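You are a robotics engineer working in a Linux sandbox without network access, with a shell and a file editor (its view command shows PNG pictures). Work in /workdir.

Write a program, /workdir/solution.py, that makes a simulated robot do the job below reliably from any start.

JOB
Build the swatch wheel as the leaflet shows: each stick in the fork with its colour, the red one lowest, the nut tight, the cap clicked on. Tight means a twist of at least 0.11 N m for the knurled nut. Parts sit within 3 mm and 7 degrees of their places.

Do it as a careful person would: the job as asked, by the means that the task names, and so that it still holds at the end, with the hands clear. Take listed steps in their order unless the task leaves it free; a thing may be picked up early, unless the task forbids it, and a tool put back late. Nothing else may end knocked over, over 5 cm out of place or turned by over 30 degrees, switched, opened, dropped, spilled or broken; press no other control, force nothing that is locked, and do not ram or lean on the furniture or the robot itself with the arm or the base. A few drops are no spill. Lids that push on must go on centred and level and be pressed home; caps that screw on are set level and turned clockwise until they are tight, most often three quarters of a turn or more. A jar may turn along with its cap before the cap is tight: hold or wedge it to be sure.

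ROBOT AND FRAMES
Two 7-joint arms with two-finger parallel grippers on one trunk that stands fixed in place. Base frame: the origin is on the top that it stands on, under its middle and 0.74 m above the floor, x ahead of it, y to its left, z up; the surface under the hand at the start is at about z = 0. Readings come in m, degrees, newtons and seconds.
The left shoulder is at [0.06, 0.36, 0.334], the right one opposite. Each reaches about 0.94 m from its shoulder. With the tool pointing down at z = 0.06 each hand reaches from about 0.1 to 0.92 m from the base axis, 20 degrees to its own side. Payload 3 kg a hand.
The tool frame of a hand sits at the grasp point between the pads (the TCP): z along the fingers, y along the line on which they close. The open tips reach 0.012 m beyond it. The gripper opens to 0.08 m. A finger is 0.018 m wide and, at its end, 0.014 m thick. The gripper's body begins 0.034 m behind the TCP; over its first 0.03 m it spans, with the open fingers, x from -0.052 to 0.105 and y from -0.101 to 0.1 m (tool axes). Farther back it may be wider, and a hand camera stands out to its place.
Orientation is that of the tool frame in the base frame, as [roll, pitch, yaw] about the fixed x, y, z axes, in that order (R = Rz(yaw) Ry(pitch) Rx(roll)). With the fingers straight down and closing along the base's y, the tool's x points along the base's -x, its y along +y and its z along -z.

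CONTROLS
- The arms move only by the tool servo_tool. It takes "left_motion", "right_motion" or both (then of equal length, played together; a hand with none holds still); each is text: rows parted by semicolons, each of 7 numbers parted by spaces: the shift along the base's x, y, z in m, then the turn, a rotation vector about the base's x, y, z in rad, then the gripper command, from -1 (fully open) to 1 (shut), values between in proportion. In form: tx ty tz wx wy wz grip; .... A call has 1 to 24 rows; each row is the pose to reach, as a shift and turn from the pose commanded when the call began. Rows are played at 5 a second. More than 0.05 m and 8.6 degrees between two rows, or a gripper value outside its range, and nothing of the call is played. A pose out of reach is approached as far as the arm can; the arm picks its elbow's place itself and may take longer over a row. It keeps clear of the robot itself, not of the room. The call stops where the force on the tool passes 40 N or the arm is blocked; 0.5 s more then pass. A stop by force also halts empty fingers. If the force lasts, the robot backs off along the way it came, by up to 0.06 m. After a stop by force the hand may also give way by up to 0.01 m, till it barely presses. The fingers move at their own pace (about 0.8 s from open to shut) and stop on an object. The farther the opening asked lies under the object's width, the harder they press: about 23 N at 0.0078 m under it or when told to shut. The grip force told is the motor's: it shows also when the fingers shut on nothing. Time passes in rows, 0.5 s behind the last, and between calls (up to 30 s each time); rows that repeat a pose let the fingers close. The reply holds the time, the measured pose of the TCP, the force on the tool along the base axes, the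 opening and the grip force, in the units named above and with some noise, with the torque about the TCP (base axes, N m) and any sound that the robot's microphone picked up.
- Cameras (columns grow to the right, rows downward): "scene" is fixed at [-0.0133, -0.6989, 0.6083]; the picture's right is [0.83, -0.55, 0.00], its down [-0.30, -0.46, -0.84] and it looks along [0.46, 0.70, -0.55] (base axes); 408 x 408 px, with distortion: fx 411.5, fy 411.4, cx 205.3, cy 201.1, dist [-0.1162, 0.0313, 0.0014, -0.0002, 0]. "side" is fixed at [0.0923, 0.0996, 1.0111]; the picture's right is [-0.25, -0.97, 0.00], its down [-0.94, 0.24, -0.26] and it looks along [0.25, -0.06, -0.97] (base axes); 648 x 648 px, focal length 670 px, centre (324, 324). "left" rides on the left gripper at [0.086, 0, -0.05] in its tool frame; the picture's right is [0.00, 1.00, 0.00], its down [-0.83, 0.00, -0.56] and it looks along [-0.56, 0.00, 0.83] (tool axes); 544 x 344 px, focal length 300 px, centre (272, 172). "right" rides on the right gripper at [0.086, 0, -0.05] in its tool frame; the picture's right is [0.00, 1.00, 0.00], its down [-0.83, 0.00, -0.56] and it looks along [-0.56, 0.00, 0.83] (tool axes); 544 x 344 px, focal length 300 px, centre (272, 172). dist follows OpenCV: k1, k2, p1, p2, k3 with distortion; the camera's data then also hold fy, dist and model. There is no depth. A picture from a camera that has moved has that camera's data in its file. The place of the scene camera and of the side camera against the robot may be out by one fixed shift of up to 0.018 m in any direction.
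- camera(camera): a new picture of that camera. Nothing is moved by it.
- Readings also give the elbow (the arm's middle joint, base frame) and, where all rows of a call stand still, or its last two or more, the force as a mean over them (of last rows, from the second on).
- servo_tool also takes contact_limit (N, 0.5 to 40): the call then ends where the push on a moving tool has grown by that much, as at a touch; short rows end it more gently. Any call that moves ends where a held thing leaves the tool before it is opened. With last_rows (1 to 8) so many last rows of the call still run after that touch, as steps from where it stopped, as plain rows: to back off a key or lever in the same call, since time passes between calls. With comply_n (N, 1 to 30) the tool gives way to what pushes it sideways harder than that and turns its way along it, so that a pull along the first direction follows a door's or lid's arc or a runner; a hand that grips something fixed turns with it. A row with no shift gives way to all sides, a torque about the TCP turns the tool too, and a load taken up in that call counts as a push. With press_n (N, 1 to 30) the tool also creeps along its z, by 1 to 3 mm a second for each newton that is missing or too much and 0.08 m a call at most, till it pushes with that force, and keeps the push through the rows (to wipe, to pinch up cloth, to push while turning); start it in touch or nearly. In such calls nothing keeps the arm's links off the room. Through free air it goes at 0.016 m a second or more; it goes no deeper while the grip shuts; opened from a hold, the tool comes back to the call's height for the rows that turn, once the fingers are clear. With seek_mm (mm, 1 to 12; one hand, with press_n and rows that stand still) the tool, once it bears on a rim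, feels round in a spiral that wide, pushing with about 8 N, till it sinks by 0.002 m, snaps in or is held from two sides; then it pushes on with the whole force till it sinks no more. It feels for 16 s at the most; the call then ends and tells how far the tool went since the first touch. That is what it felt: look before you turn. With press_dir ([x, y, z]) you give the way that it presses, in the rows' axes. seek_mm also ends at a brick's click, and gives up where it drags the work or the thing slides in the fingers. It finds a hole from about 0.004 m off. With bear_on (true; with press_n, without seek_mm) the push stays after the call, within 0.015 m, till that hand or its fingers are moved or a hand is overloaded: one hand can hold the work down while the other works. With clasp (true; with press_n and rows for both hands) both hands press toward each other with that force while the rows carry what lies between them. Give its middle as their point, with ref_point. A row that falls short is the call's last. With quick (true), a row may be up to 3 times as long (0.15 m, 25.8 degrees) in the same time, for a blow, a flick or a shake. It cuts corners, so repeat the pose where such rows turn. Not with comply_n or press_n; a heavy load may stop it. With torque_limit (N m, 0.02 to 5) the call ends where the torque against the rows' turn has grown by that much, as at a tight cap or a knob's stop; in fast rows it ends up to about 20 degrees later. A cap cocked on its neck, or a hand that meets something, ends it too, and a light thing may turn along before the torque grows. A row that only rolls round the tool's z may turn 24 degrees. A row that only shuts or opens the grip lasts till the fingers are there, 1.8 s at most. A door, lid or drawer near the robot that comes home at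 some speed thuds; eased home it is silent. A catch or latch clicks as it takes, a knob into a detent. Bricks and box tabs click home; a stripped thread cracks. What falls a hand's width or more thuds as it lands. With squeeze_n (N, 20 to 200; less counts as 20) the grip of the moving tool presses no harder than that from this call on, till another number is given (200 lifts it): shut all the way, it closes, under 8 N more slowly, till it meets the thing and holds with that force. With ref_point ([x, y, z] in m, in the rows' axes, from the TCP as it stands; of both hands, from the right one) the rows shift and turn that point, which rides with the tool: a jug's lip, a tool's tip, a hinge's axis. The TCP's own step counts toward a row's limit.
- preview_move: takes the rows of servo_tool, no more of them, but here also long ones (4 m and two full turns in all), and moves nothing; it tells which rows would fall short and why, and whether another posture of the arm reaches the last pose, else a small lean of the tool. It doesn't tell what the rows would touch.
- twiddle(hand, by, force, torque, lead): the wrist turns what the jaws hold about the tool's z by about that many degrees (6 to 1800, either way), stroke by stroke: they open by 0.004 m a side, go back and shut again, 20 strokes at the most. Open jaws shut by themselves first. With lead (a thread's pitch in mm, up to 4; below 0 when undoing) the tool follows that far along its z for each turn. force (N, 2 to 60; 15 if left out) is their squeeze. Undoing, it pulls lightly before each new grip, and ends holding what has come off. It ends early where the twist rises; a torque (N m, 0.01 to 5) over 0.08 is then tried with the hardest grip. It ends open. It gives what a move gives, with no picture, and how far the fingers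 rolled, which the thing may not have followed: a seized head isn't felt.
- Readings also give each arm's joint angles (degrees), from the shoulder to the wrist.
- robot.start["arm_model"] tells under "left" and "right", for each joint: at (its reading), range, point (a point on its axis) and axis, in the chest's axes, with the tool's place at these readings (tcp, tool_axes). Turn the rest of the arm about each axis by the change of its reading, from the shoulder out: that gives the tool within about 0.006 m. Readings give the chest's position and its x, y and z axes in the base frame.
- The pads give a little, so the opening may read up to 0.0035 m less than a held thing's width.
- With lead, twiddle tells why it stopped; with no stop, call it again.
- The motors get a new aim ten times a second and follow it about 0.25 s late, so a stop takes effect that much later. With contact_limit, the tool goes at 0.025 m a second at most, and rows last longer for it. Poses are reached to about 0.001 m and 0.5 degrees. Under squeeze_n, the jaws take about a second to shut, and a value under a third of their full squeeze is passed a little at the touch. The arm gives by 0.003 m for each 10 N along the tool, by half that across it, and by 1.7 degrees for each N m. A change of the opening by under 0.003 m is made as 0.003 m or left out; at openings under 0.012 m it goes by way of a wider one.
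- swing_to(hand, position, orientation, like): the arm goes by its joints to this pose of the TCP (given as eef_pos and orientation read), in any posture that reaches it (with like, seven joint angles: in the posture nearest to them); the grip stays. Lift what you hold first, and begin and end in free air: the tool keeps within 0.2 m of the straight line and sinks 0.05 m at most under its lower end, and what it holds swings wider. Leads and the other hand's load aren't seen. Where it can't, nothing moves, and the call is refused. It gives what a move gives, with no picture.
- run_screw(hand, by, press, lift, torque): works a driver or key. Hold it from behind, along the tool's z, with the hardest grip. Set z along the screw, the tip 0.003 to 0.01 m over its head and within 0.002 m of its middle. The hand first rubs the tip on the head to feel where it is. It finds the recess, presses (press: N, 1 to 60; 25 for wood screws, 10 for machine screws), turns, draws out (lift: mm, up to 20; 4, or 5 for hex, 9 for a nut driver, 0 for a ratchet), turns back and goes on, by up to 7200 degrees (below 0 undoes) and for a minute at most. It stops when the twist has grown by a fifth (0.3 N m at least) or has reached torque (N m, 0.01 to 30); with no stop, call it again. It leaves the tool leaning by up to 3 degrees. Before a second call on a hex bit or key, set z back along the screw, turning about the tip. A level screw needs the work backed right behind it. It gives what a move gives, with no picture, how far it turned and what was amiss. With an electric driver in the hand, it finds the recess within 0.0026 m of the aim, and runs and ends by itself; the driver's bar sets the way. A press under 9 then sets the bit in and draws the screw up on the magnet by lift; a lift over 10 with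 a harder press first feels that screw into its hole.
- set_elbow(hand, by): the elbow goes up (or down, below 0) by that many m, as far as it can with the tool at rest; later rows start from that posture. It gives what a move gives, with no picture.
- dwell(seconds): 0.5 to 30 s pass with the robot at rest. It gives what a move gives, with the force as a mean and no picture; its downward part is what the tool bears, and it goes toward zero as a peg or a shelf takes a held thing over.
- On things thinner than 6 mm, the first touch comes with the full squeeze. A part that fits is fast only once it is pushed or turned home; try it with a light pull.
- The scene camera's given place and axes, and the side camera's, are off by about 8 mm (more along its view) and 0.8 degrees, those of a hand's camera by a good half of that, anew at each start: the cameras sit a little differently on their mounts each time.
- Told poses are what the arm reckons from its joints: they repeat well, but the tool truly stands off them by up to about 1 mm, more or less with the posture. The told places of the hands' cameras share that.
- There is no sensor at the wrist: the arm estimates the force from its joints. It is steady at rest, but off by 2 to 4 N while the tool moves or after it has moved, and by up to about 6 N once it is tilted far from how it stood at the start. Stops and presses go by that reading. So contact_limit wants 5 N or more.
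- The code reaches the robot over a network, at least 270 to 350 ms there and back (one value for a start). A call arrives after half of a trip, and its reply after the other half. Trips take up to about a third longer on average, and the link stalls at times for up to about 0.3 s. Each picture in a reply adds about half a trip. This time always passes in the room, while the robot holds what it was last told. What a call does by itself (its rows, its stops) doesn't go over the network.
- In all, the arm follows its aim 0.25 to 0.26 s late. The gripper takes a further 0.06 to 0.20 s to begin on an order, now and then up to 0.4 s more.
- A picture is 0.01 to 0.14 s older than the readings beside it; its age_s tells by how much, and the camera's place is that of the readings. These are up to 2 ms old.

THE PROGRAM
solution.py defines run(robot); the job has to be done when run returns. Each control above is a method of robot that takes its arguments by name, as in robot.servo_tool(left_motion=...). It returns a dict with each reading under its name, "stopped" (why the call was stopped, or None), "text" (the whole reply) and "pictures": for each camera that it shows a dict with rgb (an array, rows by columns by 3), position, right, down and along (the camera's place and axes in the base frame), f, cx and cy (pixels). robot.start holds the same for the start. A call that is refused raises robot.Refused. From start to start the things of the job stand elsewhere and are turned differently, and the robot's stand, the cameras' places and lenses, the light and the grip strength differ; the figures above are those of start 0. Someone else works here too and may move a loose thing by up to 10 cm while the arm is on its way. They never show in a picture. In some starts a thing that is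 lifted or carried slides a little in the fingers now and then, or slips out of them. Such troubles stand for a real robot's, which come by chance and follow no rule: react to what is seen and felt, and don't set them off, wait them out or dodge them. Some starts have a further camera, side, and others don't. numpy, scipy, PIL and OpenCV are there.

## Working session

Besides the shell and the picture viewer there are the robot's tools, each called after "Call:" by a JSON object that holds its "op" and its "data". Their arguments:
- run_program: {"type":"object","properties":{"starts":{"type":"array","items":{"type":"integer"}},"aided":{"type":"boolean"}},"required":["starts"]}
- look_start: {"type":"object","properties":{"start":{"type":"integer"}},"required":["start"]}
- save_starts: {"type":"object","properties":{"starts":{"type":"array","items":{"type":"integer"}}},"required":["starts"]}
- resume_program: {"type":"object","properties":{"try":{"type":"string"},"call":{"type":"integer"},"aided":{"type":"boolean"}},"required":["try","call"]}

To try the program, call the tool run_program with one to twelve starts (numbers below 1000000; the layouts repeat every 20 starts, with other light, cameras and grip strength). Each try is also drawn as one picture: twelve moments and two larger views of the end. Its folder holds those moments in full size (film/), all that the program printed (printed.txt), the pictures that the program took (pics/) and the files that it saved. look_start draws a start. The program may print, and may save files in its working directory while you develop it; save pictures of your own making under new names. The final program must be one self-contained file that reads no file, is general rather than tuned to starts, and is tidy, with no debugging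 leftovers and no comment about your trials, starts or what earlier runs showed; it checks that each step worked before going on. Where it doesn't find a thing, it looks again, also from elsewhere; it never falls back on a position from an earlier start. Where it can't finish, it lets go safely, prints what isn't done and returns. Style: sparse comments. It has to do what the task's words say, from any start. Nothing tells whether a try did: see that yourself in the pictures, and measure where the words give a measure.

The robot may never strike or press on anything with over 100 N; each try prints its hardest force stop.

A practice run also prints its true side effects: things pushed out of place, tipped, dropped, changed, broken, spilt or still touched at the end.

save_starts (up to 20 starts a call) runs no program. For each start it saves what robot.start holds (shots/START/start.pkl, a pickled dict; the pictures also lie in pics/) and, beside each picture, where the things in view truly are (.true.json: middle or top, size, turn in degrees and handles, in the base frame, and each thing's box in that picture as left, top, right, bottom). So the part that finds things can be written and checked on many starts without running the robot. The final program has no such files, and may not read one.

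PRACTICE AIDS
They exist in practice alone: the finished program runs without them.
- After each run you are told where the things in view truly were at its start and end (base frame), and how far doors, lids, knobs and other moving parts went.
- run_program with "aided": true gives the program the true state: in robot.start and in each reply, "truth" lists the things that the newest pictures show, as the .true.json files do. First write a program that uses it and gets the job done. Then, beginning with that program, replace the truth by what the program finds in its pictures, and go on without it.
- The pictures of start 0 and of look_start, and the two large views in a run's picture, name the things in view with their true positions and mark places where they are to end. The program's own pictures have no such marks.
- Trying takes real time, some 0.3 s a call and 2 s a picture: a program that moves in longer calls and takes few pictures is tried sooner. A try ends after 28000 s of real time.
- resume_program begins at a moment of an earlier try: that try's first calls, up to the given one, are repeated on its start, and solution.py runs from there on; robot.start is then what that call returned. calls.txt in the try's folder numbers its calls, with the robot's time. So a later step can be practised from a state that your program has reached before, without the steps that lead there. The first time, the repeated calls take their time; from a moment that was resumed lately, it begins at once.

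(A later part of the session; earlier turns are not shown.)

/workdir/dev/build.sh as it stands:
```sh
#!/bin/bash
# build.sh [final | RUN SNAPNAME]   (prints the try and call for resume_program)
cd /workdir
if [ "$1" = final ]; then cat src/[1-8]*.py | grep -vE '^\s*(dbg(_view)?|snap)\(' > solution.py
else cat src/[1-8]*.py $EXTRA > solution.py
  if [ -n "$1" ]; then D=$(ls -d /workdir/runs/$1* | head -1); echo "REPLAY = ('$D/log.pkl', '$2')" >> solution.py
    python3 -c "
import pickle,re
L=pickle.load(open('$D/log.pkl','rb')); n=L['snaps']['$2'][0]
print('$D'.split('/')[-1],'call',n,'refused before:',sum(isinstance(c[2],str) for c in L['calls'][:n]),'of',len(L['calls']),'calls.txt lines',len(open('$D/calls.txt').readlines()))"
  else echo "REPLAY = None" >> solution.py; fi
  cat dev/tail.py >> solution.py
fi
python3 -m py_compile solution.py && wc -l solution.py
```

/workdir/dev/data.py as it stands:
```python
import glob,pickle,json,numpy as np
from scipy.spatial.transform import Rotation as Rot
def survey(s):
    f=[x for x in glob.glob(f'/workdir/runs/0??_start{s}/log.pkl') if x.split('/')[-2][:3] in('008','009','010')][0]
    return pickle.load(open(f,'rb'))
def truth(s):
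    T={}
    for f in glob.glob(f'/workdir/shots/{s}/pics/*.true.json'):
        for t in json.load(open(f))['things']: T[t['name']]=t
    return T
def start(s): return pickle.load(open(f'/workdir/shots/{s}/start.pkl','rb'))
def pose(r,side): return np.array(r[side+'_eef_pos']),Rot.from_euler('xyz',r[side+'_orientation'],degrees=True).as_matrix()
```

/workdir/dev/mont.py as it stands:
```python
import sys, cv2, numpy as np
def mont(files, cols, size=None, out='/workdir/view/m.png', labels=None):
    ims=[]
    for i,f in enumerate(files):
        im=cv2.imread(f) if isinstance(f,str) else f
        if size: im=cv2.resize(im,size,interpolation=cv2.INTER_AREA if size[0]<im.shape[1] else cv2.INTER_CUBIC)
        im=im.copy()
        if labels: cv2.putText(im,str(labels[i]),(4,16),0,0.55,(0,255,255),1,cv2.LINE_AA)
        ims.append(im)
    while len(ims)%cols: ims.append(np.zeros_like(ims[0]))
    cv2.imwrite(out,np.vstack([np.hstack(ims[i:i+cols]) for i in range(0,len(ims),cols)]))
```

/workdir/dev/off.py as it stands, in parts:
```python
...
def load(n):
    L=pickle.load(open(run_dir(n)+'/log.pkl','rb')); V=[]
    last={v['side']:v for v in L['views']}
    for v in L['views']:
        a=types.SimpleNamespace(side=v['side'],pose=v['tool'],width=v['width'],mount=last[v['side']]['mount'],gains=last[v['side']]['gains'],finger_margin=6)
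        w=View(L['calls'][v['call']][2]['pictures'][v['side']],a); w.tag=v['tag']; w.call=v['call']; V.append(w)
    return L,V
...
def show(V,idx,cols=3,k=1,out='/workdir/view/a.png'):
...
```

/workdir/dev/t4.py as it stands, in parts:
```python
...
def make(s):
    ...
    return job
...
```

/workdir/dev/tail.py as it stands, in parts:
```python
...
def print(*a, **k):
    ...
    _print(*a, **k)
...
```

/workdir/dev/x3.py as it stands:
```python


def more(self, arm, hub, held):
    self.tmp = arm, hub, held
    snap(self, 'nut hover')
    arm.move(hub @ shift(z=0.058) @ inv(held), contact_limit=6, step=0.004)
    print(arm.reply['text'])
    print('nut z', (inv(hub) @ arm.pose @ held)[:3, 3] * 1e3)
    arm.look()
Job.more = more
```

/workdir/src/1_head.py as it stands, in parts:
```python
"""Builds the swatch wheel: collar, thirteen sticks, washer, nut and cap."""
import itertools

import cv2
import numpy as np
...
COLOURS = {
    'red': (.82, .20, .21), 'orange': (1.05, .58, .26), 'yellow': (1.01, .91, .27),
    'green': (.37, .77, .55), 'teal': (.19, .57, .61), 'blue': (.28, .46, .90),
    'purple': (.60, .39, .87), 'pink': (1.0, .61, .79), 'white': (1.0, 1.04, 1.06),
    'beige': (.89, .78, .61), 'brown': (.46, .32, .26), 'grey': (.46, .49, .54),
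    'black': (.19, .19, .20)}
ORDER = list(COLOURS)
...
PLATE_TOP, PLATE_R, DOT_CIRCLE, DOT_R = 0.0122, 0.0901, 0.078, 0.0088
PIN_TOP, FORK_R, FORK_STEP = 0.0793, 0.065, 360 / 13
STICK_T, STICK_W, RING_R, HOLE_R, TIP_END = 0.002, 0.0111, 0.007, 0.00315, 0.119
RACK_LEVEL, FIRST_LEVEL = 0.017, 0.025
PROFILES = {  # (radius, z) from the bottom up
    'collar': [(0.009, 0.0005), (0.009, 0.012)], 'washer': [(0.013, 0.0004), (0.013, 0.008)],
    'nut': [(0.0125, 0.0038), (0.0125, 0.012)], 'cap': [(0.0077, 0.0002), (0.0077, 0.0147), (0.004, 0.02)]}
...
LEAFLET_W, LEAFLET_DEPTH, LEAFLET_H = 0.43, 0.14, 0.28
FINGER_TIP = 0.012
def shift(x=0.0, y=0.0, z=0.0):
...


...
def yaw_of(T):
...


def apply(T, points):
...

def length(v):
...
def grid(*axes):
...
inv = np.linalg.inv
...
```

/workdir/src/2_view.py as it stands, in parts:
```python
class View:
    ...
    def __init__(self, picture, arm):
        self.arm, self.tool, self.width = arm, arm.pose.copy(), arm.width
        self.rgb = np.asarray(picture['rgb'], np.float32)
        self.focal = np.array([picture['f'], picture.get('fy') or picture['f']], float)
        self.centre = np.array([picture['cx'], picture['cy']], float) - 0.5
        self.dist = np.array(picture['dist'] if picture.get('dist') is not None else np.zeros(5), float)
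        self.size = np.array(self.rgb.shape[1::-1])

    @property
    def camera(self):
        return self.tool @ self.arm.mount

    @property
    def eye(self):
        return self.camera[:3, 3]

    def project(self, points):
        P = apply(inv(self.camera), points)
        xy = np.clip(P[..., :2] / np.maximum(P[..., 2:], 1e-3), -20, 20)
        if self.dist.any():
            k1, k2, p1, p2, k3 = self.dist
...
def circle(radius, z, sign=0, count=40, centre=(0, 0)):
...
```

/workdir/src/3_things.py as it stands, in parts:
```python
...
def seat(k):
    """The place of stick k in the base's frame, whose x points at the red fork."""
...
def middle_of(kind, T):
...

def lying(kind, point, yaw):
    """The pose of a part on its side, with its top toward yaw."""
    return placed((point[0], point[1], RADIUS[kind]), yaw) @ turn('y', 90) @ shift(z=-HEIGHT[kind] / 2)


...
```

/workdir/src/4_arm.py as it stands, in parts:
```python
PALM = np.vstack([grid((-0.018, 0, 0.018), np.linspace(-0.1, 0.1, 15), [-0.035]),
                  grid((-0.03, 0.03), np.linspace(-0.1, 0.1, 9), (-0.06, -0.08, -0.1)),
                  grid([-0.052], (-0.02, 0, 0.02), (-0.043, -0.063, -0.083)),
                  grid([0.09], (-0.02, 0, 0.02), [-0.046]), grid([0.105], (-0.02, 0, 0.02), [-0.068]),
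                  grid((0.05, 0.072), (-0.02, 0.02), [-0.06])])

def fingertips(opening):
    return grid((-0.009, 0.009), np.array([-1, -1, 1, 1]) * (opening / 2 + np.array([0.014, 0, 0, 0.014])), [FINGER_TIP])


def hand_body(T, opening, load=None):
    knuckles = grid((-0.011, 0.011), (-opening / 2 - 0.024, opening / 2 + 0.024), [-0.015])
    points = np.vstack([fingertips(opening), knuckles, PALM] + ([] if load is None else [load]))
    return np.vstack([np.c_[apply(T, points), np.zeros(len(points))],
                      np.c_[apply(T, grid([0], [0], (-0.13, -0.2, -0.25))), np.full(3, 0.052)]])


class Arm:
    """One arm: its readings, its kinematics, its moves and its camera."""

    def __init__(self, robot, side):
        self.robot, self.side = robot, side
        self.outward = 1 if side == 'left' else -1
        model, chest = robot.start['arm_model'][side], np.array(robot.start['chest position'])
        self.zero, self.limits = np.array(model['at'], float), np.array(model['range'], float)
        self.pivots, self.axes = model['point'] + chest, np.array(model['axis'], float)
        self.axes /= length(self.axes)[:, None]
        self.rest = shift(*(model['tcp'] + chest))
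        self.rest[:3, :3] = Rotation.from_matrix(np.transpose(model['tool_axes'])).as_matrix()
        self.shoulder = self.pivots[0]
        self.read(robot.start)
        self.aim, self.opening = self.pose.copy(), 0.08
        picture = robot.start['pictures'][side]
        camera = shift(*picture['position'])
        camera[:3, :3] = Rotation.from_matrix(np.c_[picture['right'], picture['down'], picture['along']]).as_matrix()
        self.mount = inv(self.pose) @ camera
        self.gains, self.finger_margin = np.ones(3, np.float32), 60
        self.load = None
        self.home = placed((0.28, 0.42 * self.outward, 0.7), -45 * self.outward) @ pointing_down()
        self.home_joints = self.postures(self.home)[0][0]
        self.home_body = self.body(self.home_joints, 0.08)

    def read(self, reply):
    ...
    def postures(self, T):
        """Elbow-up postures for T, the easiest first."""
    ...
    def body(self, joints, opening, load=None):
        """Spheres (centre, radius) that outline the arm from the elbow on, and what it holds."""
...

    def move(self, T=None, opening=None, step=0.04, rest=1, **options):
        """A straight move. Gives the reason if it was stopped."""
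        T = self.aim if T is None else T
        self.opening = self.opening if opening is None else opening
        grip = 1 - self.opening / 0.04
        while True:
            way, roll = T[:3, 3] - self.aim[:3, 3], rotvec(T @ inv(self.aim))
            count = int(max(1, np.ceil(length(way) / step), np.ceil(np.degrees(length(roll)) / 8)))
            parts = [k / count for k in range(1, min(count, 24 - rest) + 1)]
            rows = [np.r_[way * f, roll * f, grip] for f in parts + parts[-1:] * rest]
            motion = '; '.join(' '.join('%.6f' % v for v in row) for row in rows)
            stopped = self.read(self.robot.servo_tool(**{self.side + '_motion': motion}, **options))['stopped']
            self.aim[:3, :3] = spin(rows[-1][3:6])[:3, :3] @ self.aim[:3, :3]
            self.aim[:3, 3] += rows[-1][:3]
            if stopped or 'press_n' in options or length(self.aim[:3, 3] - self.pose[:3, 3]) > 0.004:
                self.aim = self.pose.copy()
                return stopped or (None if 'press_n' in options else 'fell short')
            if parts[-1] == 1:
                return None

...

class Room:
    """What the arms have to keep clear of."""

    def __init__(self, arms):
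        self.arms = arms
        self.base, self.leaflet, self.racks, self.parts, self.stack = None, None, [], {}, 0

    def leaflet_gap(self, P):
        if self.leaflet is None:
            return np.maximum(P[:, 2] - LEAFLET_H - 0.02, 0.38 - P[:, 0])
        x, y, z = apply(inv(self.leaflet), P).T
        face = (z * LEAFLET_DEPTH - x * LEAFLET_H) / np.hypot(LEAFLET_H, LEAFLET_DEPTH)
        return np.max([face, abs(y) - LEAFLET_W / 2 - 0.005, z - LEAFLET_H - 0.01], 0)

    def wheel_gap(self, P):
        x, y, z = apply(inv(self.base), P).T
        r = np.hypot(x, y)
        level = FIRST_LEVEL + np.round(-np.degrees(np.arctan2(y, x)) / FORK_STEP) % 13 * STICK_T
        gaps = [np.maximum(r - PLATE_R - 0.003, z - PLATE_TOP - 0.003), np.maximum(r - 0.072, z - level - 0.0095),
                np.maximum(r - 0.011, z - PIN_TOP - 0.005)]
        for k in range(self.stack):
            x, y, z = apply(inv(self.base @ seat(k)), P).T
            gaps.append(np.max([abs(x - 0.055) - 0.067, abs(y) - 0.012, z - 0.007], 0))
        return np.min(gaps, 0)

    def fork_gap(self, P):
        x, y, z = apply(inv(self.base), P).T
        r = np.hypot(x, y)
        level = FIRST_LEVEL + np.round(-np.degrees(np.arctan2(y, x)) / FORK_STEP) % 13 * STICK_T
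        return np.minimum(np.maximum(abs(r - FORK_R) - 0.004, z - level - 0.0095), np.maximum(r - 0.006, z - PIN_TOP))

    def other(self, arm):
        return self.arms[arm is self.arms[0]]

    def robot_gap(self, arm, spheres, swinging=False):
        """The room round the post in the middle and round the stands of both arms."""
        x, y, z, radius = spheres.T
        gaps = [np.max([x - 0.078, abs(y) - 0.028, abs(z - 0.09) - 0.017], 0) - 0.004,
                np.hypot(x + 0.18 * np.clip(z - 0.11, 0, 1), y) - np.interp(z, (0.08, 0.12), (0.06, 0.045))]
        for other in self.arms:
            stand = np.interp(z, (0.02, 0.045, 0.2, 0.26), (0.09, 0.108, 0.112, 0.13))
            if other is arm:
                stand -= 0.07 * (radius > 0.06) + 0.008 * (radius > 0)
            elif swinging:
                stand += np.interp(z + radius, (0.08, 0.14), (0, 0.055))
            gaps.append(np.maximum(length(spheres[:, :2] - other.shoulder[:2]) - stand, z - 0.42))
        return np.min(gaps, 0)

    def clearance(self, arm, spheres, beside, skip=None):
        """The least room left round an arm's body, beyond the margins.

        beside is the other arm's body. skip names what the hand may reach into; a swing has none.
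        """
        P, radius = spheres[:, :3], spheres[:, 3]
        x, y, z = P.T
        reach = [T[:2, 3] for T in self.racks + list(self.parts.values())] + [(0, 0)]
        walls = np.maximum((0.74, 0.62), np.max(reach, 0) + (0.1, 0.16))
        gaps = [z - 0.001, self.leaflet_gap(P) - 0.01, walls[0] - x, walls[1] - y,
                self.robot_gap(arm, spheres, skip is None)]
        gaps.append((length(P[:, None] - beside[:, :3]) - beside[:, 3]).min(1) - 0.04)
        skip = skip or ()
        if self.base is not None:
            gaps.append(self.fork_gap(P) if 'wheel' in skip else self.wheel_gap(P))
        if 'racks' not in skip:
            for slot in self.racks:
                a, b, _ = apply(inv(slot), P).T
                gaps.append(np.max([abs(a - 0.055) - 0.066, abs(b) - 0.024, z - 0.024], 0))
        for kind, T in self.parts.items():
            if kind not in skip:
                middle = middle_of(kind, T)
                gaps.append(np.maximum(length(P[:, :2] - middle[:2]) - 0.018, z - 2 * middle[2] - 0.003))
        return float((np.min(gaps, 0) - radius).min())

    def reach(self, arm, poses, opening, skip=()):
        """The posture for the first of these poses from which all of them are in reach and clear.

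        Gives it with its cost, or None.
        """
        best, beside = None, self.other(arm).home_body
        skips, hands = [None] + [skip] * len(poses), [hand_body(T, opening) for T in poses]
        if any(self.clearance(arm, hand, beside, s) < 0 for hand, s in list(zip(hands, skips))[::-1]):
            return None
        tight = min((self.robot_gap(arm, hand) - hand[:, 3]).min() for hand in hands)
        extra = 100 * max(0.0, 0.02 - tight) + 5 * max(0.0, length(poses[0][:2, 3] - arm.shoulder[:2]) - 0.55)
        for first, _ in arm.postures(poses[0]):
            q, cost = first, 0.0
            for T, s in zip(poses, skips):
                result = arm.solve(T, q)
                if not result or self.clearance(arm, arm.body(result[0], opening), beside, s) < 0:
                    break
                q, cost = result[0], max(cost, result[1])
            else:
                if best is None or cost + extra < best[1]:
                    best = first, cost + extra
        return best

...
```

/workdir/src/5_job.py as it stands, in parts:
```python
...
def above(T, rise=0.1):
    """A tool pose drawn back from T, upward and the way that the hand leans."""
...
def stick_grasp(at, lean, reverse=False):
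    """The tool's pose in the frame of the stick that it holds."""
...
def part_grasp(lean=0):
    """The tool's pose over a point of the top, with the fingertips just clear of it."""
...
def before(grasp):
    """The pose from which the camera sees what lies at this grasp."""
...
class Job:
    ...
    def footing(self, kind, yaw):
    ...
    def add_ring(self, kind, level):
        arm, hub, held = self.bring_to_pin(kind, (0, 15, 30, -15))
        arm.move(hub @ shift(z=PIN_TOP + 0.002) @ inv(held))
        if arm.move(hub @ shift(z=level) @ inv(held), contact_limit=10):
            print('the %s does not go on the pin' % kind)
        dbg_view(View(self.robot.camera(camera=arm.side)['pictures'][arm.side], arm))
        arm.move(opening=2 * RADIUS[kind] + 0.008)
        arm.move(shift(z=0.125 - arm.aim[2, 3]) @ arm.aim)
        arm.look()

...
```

```bash
cd /workdir/dev; cat > t20.py <<'E'
from t4 import *
def why(job,arm,poses,opening,skip):
    room=job.room; out=[]
    for i,T in enumerate(poses):
        h=hand_body(T,opening); P=h[:,:3]; r=h[:,3]
        g={'robot':room.robot_gap(arm,h,i==0),'leaf':room.leaflet_gap(P)-.01,'table':P[:,2]-.001,'wheel':room.wheel_gap(P)}
        g={k:(v-r).min() for k,v in g.items()}; k=min(g,key=g.get); c=room.clearance(arm,h,room.other(arm).home_body,skip if i else None)
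        if c<0: return '%d:%s%.0f'%(i,k if g[k]<=c+1e-9 else 'other',c*1e3)
    ps=arm.postures(poses[0])
    if not ps: return 'ik'
    r=room.reach(arm,poses,opening,skip)
    return 'OK%.1f'%r[1] if r else 'body%.0f'%(1e3*room.clearance(arm,arm.body(ps[0][0],opening),room.other(arm).home_body))
if __name__=='__main__':
  job=make(19); kind='nut'
  for arm in job.arms:
    for lean in (30,40,50,-24):
        print(arm.side,lean,[(y,why(job,arm,[before(T),T],.039,[kind])) for y in (range(0,180,20) if lean>0 else range(180,360,20)) for T in [job.footing(kind,y)@part_grasp(lean)]])
  for s,k in ((2,3),(2,11),(3,2),(16,11)):
    job=make(s); job.room.stack=k; st=job.sticks[ORDER[k]]; print(s,ORDER[k],st[:2,3],yaw_of(st))
    for arm in job.arms:
        for rev in (0,1):
            print(' ',arm.side,rev,[(at,lean,why(job,arm,[above(T),T],.019,['racks'])) for at in (.025,.06) for lean in (-24,0,20,36,50) for T in [st@stick_grasp(at,lean,rev)]])
E
python3 t20.py | tr -d "' "
```

```text
left30[(0,0:robot-87),(20,0:robot-44),(40,0:robot-15),(60,0:robot-7),(80,0:robot-4),(100,0:robot-59),(120,0:robot-58),(140,0:robot-17),(160,0:robot-16)]
left40[(0,0:robot-70),(20,0:robot-22),(40,1:robot-6),(60,0:robot-17),(80,0:robot-27),(100,0:robot-73),(120,0:robot-47),(140,0:robot-18),(160,1:robot-10)]
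left50[(0,0:robot-43),(20,1:robot-31),(40,1:robot-0),(60,0:robot-29),(80,0:robot-43),(100,0:robot-85),(120,0:robot-42),(140,0:robot-29),(160,1:robot-4)]
left-24[(180,0:robot-111),(200,0:robot-86),(220,0:robot-53),(240,0:robot-19),(260,0:robot-13),(280,0:robot-8),(300,0:robot-14),(320,0:robot-22),(340,0:robot-57)]
right30[(0,0:robot-33),(20,1:robot-39),(40,1:robot-13),(60,0:robot-6),(80,0:robot-4),(100,0:robot-59),(120,0:robot-58),(140,0:robot-17),(160,1:robot-16)]
right40[(0,0:robot-19),(20,1:robot-35),(40,1:robot-6),(60,0:robot-17),(80,0:robot-27),(100,0:robot-73),(120,0:robot-47),(140,0:robot-18),(160,1:robot-10)]
right50[(0,0:robot-6),(20,1:robot-31),(40,1:robot-0),(60,0:robot-29),(80,0:robot-43),(100,0:robot-85),(120,0:robot-42),(140,0:robot-29),(160,1:robot-4)]
right-24[(180,0:robot-56),(200,0:robot-31),(220,1:robot-18),(240,ik),(260,OK10.8),(280,0:robot-4),(300,0:robot-7),(320,ik),(340,0:robot-2)]
2green[0.420.04]12.0
left0[(0.025,-24,1:leaf-9),(0.025,0,1:leaf-20),(0.025,20,0:leaf-12),(0.025,36,0:leaf-12),(0.025,50,0:other-22),(0.06,-24,1:leaf-20),(0.06,0,0:leaf-13),(0.06,20,0:leaf-12),(0.06,36,0:leaf-6),(0.06,50,0:other-56)]
left1[(0.025,-24,0:leaf-13),(0.025,0,1:leaf-20),(0.025,20,1:leaf-12),(0.025,36,1:leaf-1),(0.025,50,OK1.8),(0.06,-24,0:leaf-10),(0.06,0,0:leaf-13),(0.06,20,1:leaf-19),(0.06,36,1:leaf-21),(0.06,50,1:leaf-20)]
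right0[(0.025,-24,1:leaf-9),(0.025,0,1:leaf-20),(0.025,20,0:leaf-12),(0.025,36,0:leaf-12),(0.025,50,0:other-22),(0.06,-24,1:leaf-20),(0.06,0,0:leaf-13),(0.06,20,0:leaf-12),(0.06,36,0:leaf-6),(0.06,50,0:other-56)]
right1[(0.025,-24,0:leaf-13),(0.025,0,1:leaf-20),(0.025,20,1:leaf-12),(0.025,36,1:leaf-1),(0.025,50,OK2.4),(0.06,-24,0:leaf-10),(0.06,0,0:leaf-13),(0.06,20,1:leaf-19),(0.06,36,1:leaf-21),(0.06,50,1:leaf-20)]
2grey[0.430.01]12.0
left0[(0.025,-24,1:leaf-14),(0.025,0,1:leaf-33),(0.025,20,0:leaf-40),(0.025,36,0:leaf-40),(0.025,50,0:leaf-38),(0.06,-24,1:leaf-45),(0.06,0,0:leaf-19),(0.06,20,0:leaf-40),(0.06,36,0:leaf-37),(0.06,50,0:other-63)]
left1[(0.025,-24,0:leaf-39),(0.025,0,1:leaf-33),(0.025,20,1:leaf-17),(0.025,36,1:leaf-6),(0.025,50,1:wheel-4),(0.06,-24,0:leaf-39),(0.06,0,0:leaf-19),(0.06,20,1:leaf-48),(0.06,36,1:leaf-37),(0.06,50,1:leaf-30)]
right0[(0.025,-24,1:leaf-14),(0.025,0,1:leaf-33),(0.025,20,0:leaf-40),(0.025,36,0:leaf-40),(0.025,50,0:leaf-38),(0.06,-24,1:leaf-45),(0.06,0,0:leaf-19),(0.06,20,0:leaf-40),(0.06,36,0:leaf-37),(0.06,50,0:other-63)]
right1[(0.025,-24,0:leaf-39),(0.025,0,1:leaf-33),(0.025,20,1:leaf-17),(0.025,36,1:leaf-6),(0.025,50,1:wheel-4),(0.06,-24,0:leaf-39),(0.06,0,0:leaf-19),(0.06,20,1:leaf-48),(0.06,36,1:leaf-37),(0.06,50,1:leaf-30)]
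3yellow[0.190.31]20.0
left0[(0.025,-24,0:robot-90),(0.025,0,0:robot-41),(0.025,20,0:robot-11),(0.025,36,1:robot-1),(0.025,50,OK0.1),(0.06,-24,0:robot-84),(0.06,0,0:robot-23),(0.06,20,body-54),(0.06,36,OK0.7),(0.06,50,OK0.0)]
left1[(0.025,-24,ik),(0.025,0,0:robot-21),(0.025,20,0:robot-86),(0.025,36,0:robot-99),(0.025,50,0:robot-102),(0.06,-24,OK11.3),(0.06,0,ik),(0.06,20,0:robot-77),(0.06,36,0:robot-87),(0.06,50,0:robot-97)]
right0[(0.025,-24,0:robot-150),(0.025,0,0:robot-96),(0.025,20,0:robot-66),(0.025,36,0:robot-24),(0.025,50,ik),(0.06,-24,0:robot-141),(0.06,0,0:robot-78),(0.06,20,0:robot-36),(0.06,36,ik),(0.06,50,ik)]
right1[(0.025,-24,0:robot-14),(0.025,0,0:robot-83),(0.025,20,0:robot-146),(0.025,36,0:robot-154),(0.025,50,0:robot-157),(0.06,-24,OK1.0),(0.06,0,0:robot-53),(0.06,20,0:robot-131),(0.06,36,0:robot-149),(0.06,50,0:robot-152)]
16grey[0.32-0.01]8.0
left0[(0.025,-24,1:wheel-6),(0.025,0,1:wheel-6),(0.025,20,1:wheel-6),(0.025,36,1:wheel-6),(0.025,50,0:leaf-27),(0.06,-24,1:wheel-4),(0.06,0,OK0.0),(0.06,20,1:wheel-2),(0.06,36,1:wheel-4),(0.06,50,0:leaf-58)]
left1[(0.025,-24,1:wheel-6),(0.025,0,1:wheel-6),(0.025,20,1:wheel-6),(0.025,36,1:wheel-6),(0.025,50,1:wheel-6),(0.06,-24,1:wheel-3),(0.06,0,OK0.0),(0.06,20,1:wheel-3),(0.06,36,1:wheel-8),(0.06,50,1:wheel-10)]
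right0[(0.025,-24,1:wheel-6),(0.025,0,1:wheel-6),(0.025,20,1:wheel-6),(0.025,36,1:wheel-6),(0.025,50,0:leaf-27),(0.06,-24,1:wheel-4),(0.06,0,OK0.0),(0.06,20,1:wheel-2),(0.06,36,1:wheel-4),(0.06,50,0:leaf-58)]
right1[(0.025,-24,1:wheel-6),(0.025,0,1:wheel-6),(0.025,20,1:wheel-6),(0.025,36,1:wheel-6),(0.025,50,1:wheel-6),(0.06,-24,1:wheel-3),(0.06,0,OK0.0),(0.06,20,1:wheel-3),(0.06,36,1:wheel-8),(0.06,50,1:wheel-10)]
```

```bash
cd /workdir; sed -i "s/self.bring_to_pin(kind, (0, 15, 30, -15))/self.bring_to_pin(kind, (0, 15, 30, -15, 40, 50))/" src/5_job.py; EXTRA=dev/x3.py dev/build.sh 023 washer
```

```text
023_start0 call 376 refused before: 0 of 479 calls.txt lines 479
1409 solution.py
```

Call:
{"op": "resume_program", "data": {"try": "023_start0", "call": 376}}

```text
start 0: the program ran to its end; ended at 612 s after 37 calls; force stops 0; side effects: none; picture: runs/025_start0/film.png
truly, at the start (base frame, m): hub collar middle [0.475, 0.249, 0.006], turned -8.0 degrees; red display stick middle [0.335, 0.25, 0.018], turned 20.0 degrees; orange display stick middle [0.39, -0.196, 0.018], turned -2.0 degrees; yellow display stick middle [0.301, 0.34, 0.018], turned 20.0 degrees; green display stick middle [0.357, 0.19, 0.018], turned 20.0 degrees; teal display stick middle [0.387, -0.26, 0.018], turned -2.0 degrees; blue display stick middle [0.324, 0.28, 0.018], turned 20.0 degrees; purple display stick middle [0.392, -0.164, 0.018], turned -2.0 degrees; pink display stick middle [0.385, -0.324, 0.018], turned -2.0 degrees; white display stick middle [0.346, 0.22, 0.018], turned 20.0 degrees; beige display stick middle [0.389, -0.228, 0.018], turned -2.0 degrees; brown display stick middle [0.313, 0.31, 0.018], turned 20.0 degrees; grey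 display stick middle [0.368, 0.16, 0.018], turned 20.0 degrees; black display stick middle [0.386, -0.292, 0.018], turned -2.0 degrees; hub washer middle [0.139, 0.234, 0.004], turned 62.0 degrees; knurled nut middle [0.35, -0.38, 0.006], turned -147.0 degrees
truly, at the end (base frame, m): hub collar middle [0.32, 0.0, 0.018], turned 13.0 degrees; red display stick middle [0.265, 0.0, 0.026], turned 180.0 degrees; orange display stick middle [0.27, 0.025, 0.028], turned 152.0 degrees; yellow display stick middle [0.289, 0.046, 0.031], turned 125.0 degrees; green display stick middle [0.314, 0.056, 0.033], turned 97.0 degrees; teal display stick middle [0.339, 0.053, 0.035], turned 69.0 degrees; blue display stick middle [0.361, 0.037, 0.037], turned 42.0 degrees; purple display stick middle [0.374, 0.013, 0.039], turned 14.0 degrees; pink display stick middle [0.374, -0.014, 0.041], turned -14.0 degrees; white display stick middle [0.362, -0.037, 0.043], turned -41.0 degrees; beige display stick middle [0.34, -0.052, 0.045], turned -69.0 degrees; brown display stick middle [0.313, -0.056, 0.047], turned -97.0 degrees; grey display stick middle [0.288, -0.046, 0.049], turned -124.0 degrees; black display stick middle [0.271, -0.026, 0.051], turned -152.0 degrees; hub washer middle [0.322, -0.001, 0.079], turned 78.0 degrees; knurled nut middle [0.35, -0.38, 0.006], turned -147.0 degrees
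Trying the washer again: the washer is not in the fingers as it was
Traceback (most recent call last):
  File "solution.py", line 1405, in run
    try: _run(rec)
         ~~~~^^^^^
  File "solution.py", line 1325, in run
    job.build()
    ~~~~~~~~~^^
  File "solution.py", line 1319, in build
    self.attempt(name, step)
    ~~~~~~~~~~~~^^^^^^^^^^^^
  File "solution.py", line 1386, in attempt
    snap(self, name); return _attempt(self, name, *a)
                             ~~~~~~~~^^^^^^^^^^^^^^^^
  File "solution.py", line 1307, in attempt
    return step()
  File "solution.py", line 1302, in <lambda>
    [('washer', lambda: self.add_ring('washer', 0.0505)), ('nut', self.add_nut)])
                        ~~~~~~~~~~~~~^^^^^^^^^^^^^^^^^^
  File "solution.py", line 1282, in add_ring
    arm, hub, held = self.bring_to_pin(kind, (0, 15, 30, -15, 40, 50))
                     ~~~~~~~~~~~~~~~~~^^^^^^^^^^^^^^^^^^^^^^^^^^^^^^^^
  File "solution.py", line 1263, in bring_to_pin
    plan = self.plan_part(kind, leans)
  File "solution.py", line 1223, in plan_part
    for cost, arm, yaw, joints in self.picks(kind, lean) if hubs[arm]]
                                  ~~~~~~~~~~^^^^^^^^^^^^
  File "solution.py", line 1203, in picks
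    T = self.footing(kind, yaw) @ part_grasp(lean)
        ~~~~~~~~~~~~^^^^^^^^^^^
  File "solution.py", line 1196, in footing
    x, y, z = middle_of(kind, self.room.parts[kind])
                              ~~~~~~~~~~~~~~~^^^^^^
KeyError: 'washer'
calls 413 views 124 cpu 8
```

```bash
cd /workdir; head -22 runs/025_start0/dbg.txt | cut -c1-150; wc -l runs/025_start0/calls.txt; cd dev; python3 -c "
from off import *
L,V=load('025'); show(V,range(115,118))"
```

```text
[376]   l [441.3 366.2 330. ] w 0.0799 F [0. 0. 0.] q [ -1.7 -29.4   0.7 148.2   0.4  61.1  -1.3] 
[376]   r [485.    3.7 314.5] w 0.0799 F [0. 0. 0.] q [ 35.8   3.    4.8 117.5  -0.3  59.5  40.8] 
[376] ==== STEP washer
[376] PLAN washer left 300 50 [ 59.22  15.2   -0.06 149.33  -0.69  65.46  -0.26]
[377]   l [186.2 152.5  68.6] w 0.0162 F [-1.4  0.5  0.4] q [ 62.7  15.1  -3.4 149.4   0.3  65.2  -1.2] 
[378]   l [186.2 152.5  68.5] w 0.0403 F [-1.4  0.5  0.4] q [ 62.7  15.1  -3.4 149.4   0.3  65.2  -1.3] 
[379] view 115 take_part
[379] part washer [138.04 233.63  -0.04] [-1.24  0.16 -0.03] 0.8608
[380]   l [149.4 214.4  35.6] w 0.0403 F [-0.8  0.2 -0.1] q [ 62.2  16.2  -2.7 160.4   0.3  53.4  -1.1] 
[381] view 116 take_part
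[381] part washer [138.15 234.42  -0.25] [ 0.11  0.79 -0.21] 0.9067
[382]   l [138.  234.6  16.6] w 0.0403 F [-1.7  0.6 -0.1] q [ 61.9  19.5  -2.4 162.9   0.4  47.6  -1.3] 
[383]   l [138.  234.6  16.6] w 0.0244 F [-1.8  0.6 -0.1] q [ 61.9  19.5  -2.4 162.9   0.4  47.6  -1.3] 
[384]   l [138.  234.4  36.8] w 0.0244 F [-0.1 -0.8 -0.9] q [ 61.8  14.5  -2.5 164.3   0.   51.1  -1. ] 
[385]   l [169.1 181.1 127.3] w 0.0244 F [-1.2  0.3  0.8] q [ 61.    0.6  -1.8 156.5  -0.6  73.   -0.5] 
[386]   l [319.4   0.2 126.2] w 0.0244 F [0.3 2.1 1.6] q [ 46.1  29.2   2.  111.4  13.   87.9  11.7] 
[387]   l [319.2   0.2 126.5] w 0.0244 F [0.3 2.  1.6] q [ 46.1  29.1   2.  111.5  13.   87.9  11.7] 
[388] view 117 bring_to_pin
[388] base [319.29  -0.29  -0.21] [0.   0.   0.26] 0.9381
[388] held free washer [ 1.81  0.48 -8.31] [-0.02 -1.2   0.  ] 0.3737
[388] >> Trying the washer again: the washer is not in the fingers as it was
[389]   l [319.2   0.3 126.4] w 0.0343 F [0.2 2.2 1.6] q [ 46.1  29.2   2.  111.5  13.   87.9  11.7] 
413 runs/025_start0/calls.txt
```

View /workdir/view/a.png

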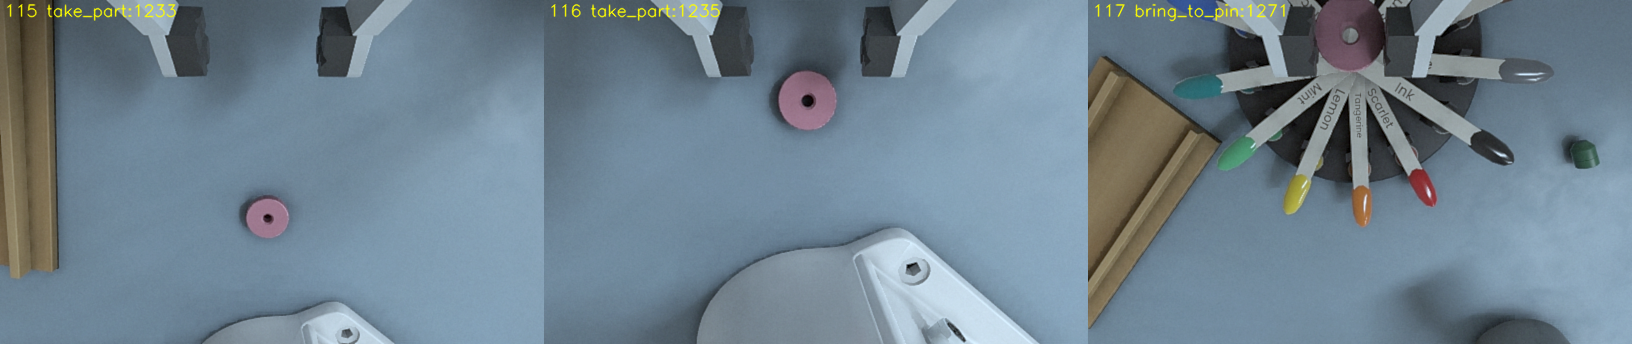

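```bash
cd /workdir; cp -r src dev/src_v1; python3 - <<'E'
p='src/4_arm.py'; s=open(p).read()
a=s.index("def fingertips("); b=s.index("class Arm:")
s=s[:a]+'''def fingertips(opening):
    across = opening / 2 + np.array([0, 0.007, 0.014])
    return grid((-0.009, 0, 0.009), np.r_[across, -across], [FINGER_TIP])


def hand_body(T, opening, load=None):
    """Spheres (centre, radius) that outline the hand; the first FINGER_POINTS are its fingers."""
    knuckles = grid((-0.011, 0.011), (-opening / 2 - 0.024, opening / 2 + 0.024), [-0.015])
    points = np.vstack([fingertips(opening), knuckles, PALM] + ([] if load is None else [load]))
    return np.vstack([np.c_[apply(T, points), np.zeros(len(points))],
                      np.c_[apply(T, grid([0], [0], (-0.13, -0.2, -0.25))), np.full(3, 0.052)]])


def box_gap(P, poses, low, high):
    """How far each point is from the nearest of some like boxes that stand at these poses."""
    T = inv(np.array(list(poses) + [shift(z=-9)]))
    local = P @ T[:, :3, :3].transpose(0, 2, 1) + T[:, None, :3, 3]
    return np.maximum(low - local, local - high).max(2).min(0)


'''+s[b:]
s=s.replace("PALM = np.vstack(","FINGER_POINTS = 22\nPALM = np.vstack(")
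a=s.index("class Room:"); b=s.index("    def robot_gap(")
s=s[:a]+'''class Room:
    """Where things are, and what the arms have to keep clear of."""

    def __init__(self, arms):
        self.arms = arms
        self.base, self.leaflet, self.racks, self.loose, self.stack = None, None, [], {}, 0

    def other(self, arm):
        return self.arms[arm is self.arms[0]]

    def placed_sticks(self):
        return [self.base @ seat(k) for k in range(self.stack)]

    def leaflet_gap(self, P):
        if self.leaflet is None:
            return np.maximum(P[:, 2] - LEAFLET_H - 0.02, 0.38 - P[:, 0])
        x, y, z = apply(inv(self.leaflet), P).T
        face = (z * LEAFLET_DEPTH - x * LEAFLET_H) / np.hypot(LEAFLET_H, LEAFLET_DEPTH)
        return np.max([face, abs(y) - LEAFLET_W / 2 - 0.005, z - LEAFLET_H - 0.01], 0)

    def wheel_gap(self, P):
        x, y, z = apply(inv(self.base), P).T
        r = np.hypot(x, y)
        level = FIRST_LEVEL + np.round(-np.degrees(np.arctan2(y, x)) / FORK_STEP) % 13 * STICK_T
        return np.min([np.maximum(r - PLATE_R, z - PLATE_TOP), np.maximum(abs(r - FORK_R) - 0.004, z - level - 0.009),
                       np.maximum(r - 0.004, z - PIN_TOP), self.sticks_gap(P, self.placed_sticks())], 0)

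    @staticmethod
    def sticks_gap(P, sticks):
        return np.minimum(box_gap(P, sticks, (-RING_R, -0.006, -1), (0.085, 0.006, 0.001)),
                          box_gap(P, sticks, (0.085, -0.0075, -1), (TIP_END, 0.0075, 0.004)))

    def racks_gap(self, P):
        return np.min([box_gap(P, self.racks, (-0.008, -0.028, -1), (0.095, 0.028, -0.011))] +
                      [box_gap(P, self.racks, (x - 0.005, -0.028, -1), (x + 0.005, 0.028, -0.001)) for x in RAILS], 0)

    def things_gap(self, P, but=None):
        """The room round all that lies on the top, but one thing."""
        gaps = [self.racks_gap(P), self.sticks_gap(P, [T for n, T in self.loose.items() if n in COLOURS and n != but])]
        for kind, T in self.loose.items():
            if kind in PROFILES and kind != but:
                middle = middle_of(kind, T)
                gaps.append(np.maximum(length(P[:, :2] - middle[:2]) - 0.015, P[:, 2] - middle[2] - 0.011))
        return np.min(gaps if self.base is None else gaps + [self.wheel_gap(P)], 0)

'''+s[b:]
a=s.index("    def clearance("); b=s.index("    def reach(")
s=s[:a]+'''    def clearance(self, arm, spheres, beside, target=None):
        """The least room left round an arm's body, beyond the margins.

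        beside is the other arm's body. With a target the fingers are reaching in; without, the arm swings.
        """
        P, radius = spheres[:, :3], spheres[:, 3]
        reach = [T[:2, 3] for T in self.racks + list(self.loose.values())] + [(0, 0)]
        walls = np.maximum((0.74, 0.62), np.max(reach, 0) + (0.1, 0.16))
        margin = np.full(len(P), 0.004 if target else 0.008)
        margin[:FINGER_POINTS] *= target is None
        gaps = [P[:, 2] - margin / 2, self.things_gap(P, target) - margin, self.leaflet_gap(P) - 0.01,
                (walls - P[:, :2]).min(1), self.robot_gap(arm, spheres, target is None),
                (length(P[:, None] - beside[:, :3]) - beside[:, 3]).min(1) - 0.04]
        return float((np.min(gaps, 0) - radius).min())

'''+s[b:]
s=s.replace("def reach(self, arm, poses, opening, skip=()):","def reach(self, arm, poses, opening, target=None):")
s=s.replace("skips, hands = [None] + [skip] * len(poses),","targets, hands = [None] + [target] * len(poses),")
s=s.replace("for hand, s in list(zip(hands, skips))[::-1]","for hand, s in list(zip(hands, targets))[::-1]").replace("for T, s in zip(poses, skips):","for T, s in zip(poses, targets):")
s=s.replace("        self.load = None\n","        self.holds, self.held = None, None\n")
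s=s.replace("""    def move(self, T=None""","""    @property
    def load(self):
        return None if self.holds is None else apply(self.held, points_of(self.holds))

    def move(self, T=None""")
open(p,'w').write(s)

p='src/1_head.py'; s=open(p).read()
s=s.replace("RACK_LEVEL, FIRST_LEVEL = 0.017, 0.025","RACK_LEVEL, RAILS, FIRST_LEVEL = 0.017, (0.014, 0.075), 0.025")
s=s.replace("import itertools\n","import itertools\nfrom collections import Counter, namedtuple\n")
open(p,'w').write(s)

p='src/3_things.py'; s=open(p).read()
s=s.replace('''def lying(kind''','''def points_of(name):
    """Points round a thing, in its own frame."""
    if name in COLOURS:
        return grid(np.linspace(-RING_R, TIP_END, 12), (-0.006, 0.006), [-STICK_T / 2])
    return np.vstack([circle(radius, z, count=12)[:, :3] for radius, z in PROFILES[name]])


def lying(kind''')
open(p,'w').write(s)
E
grep -n "self.sticks\|room.parts\|STICK_POINTS\|arm.load" src/5_job.py | wc -l; sed -n '/def find_blobs/,/^def find_leaflet/p' src/3_things.py | head -5
```

```text
19
def find_blobs(view):
    """Small things alone on the top: their places, and the logarithm of their colour against it."""
    cell = 0.0015
    points, rgb, seen = view.plan(0.009, cell)
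    log = np.log(rgb + 5)
```

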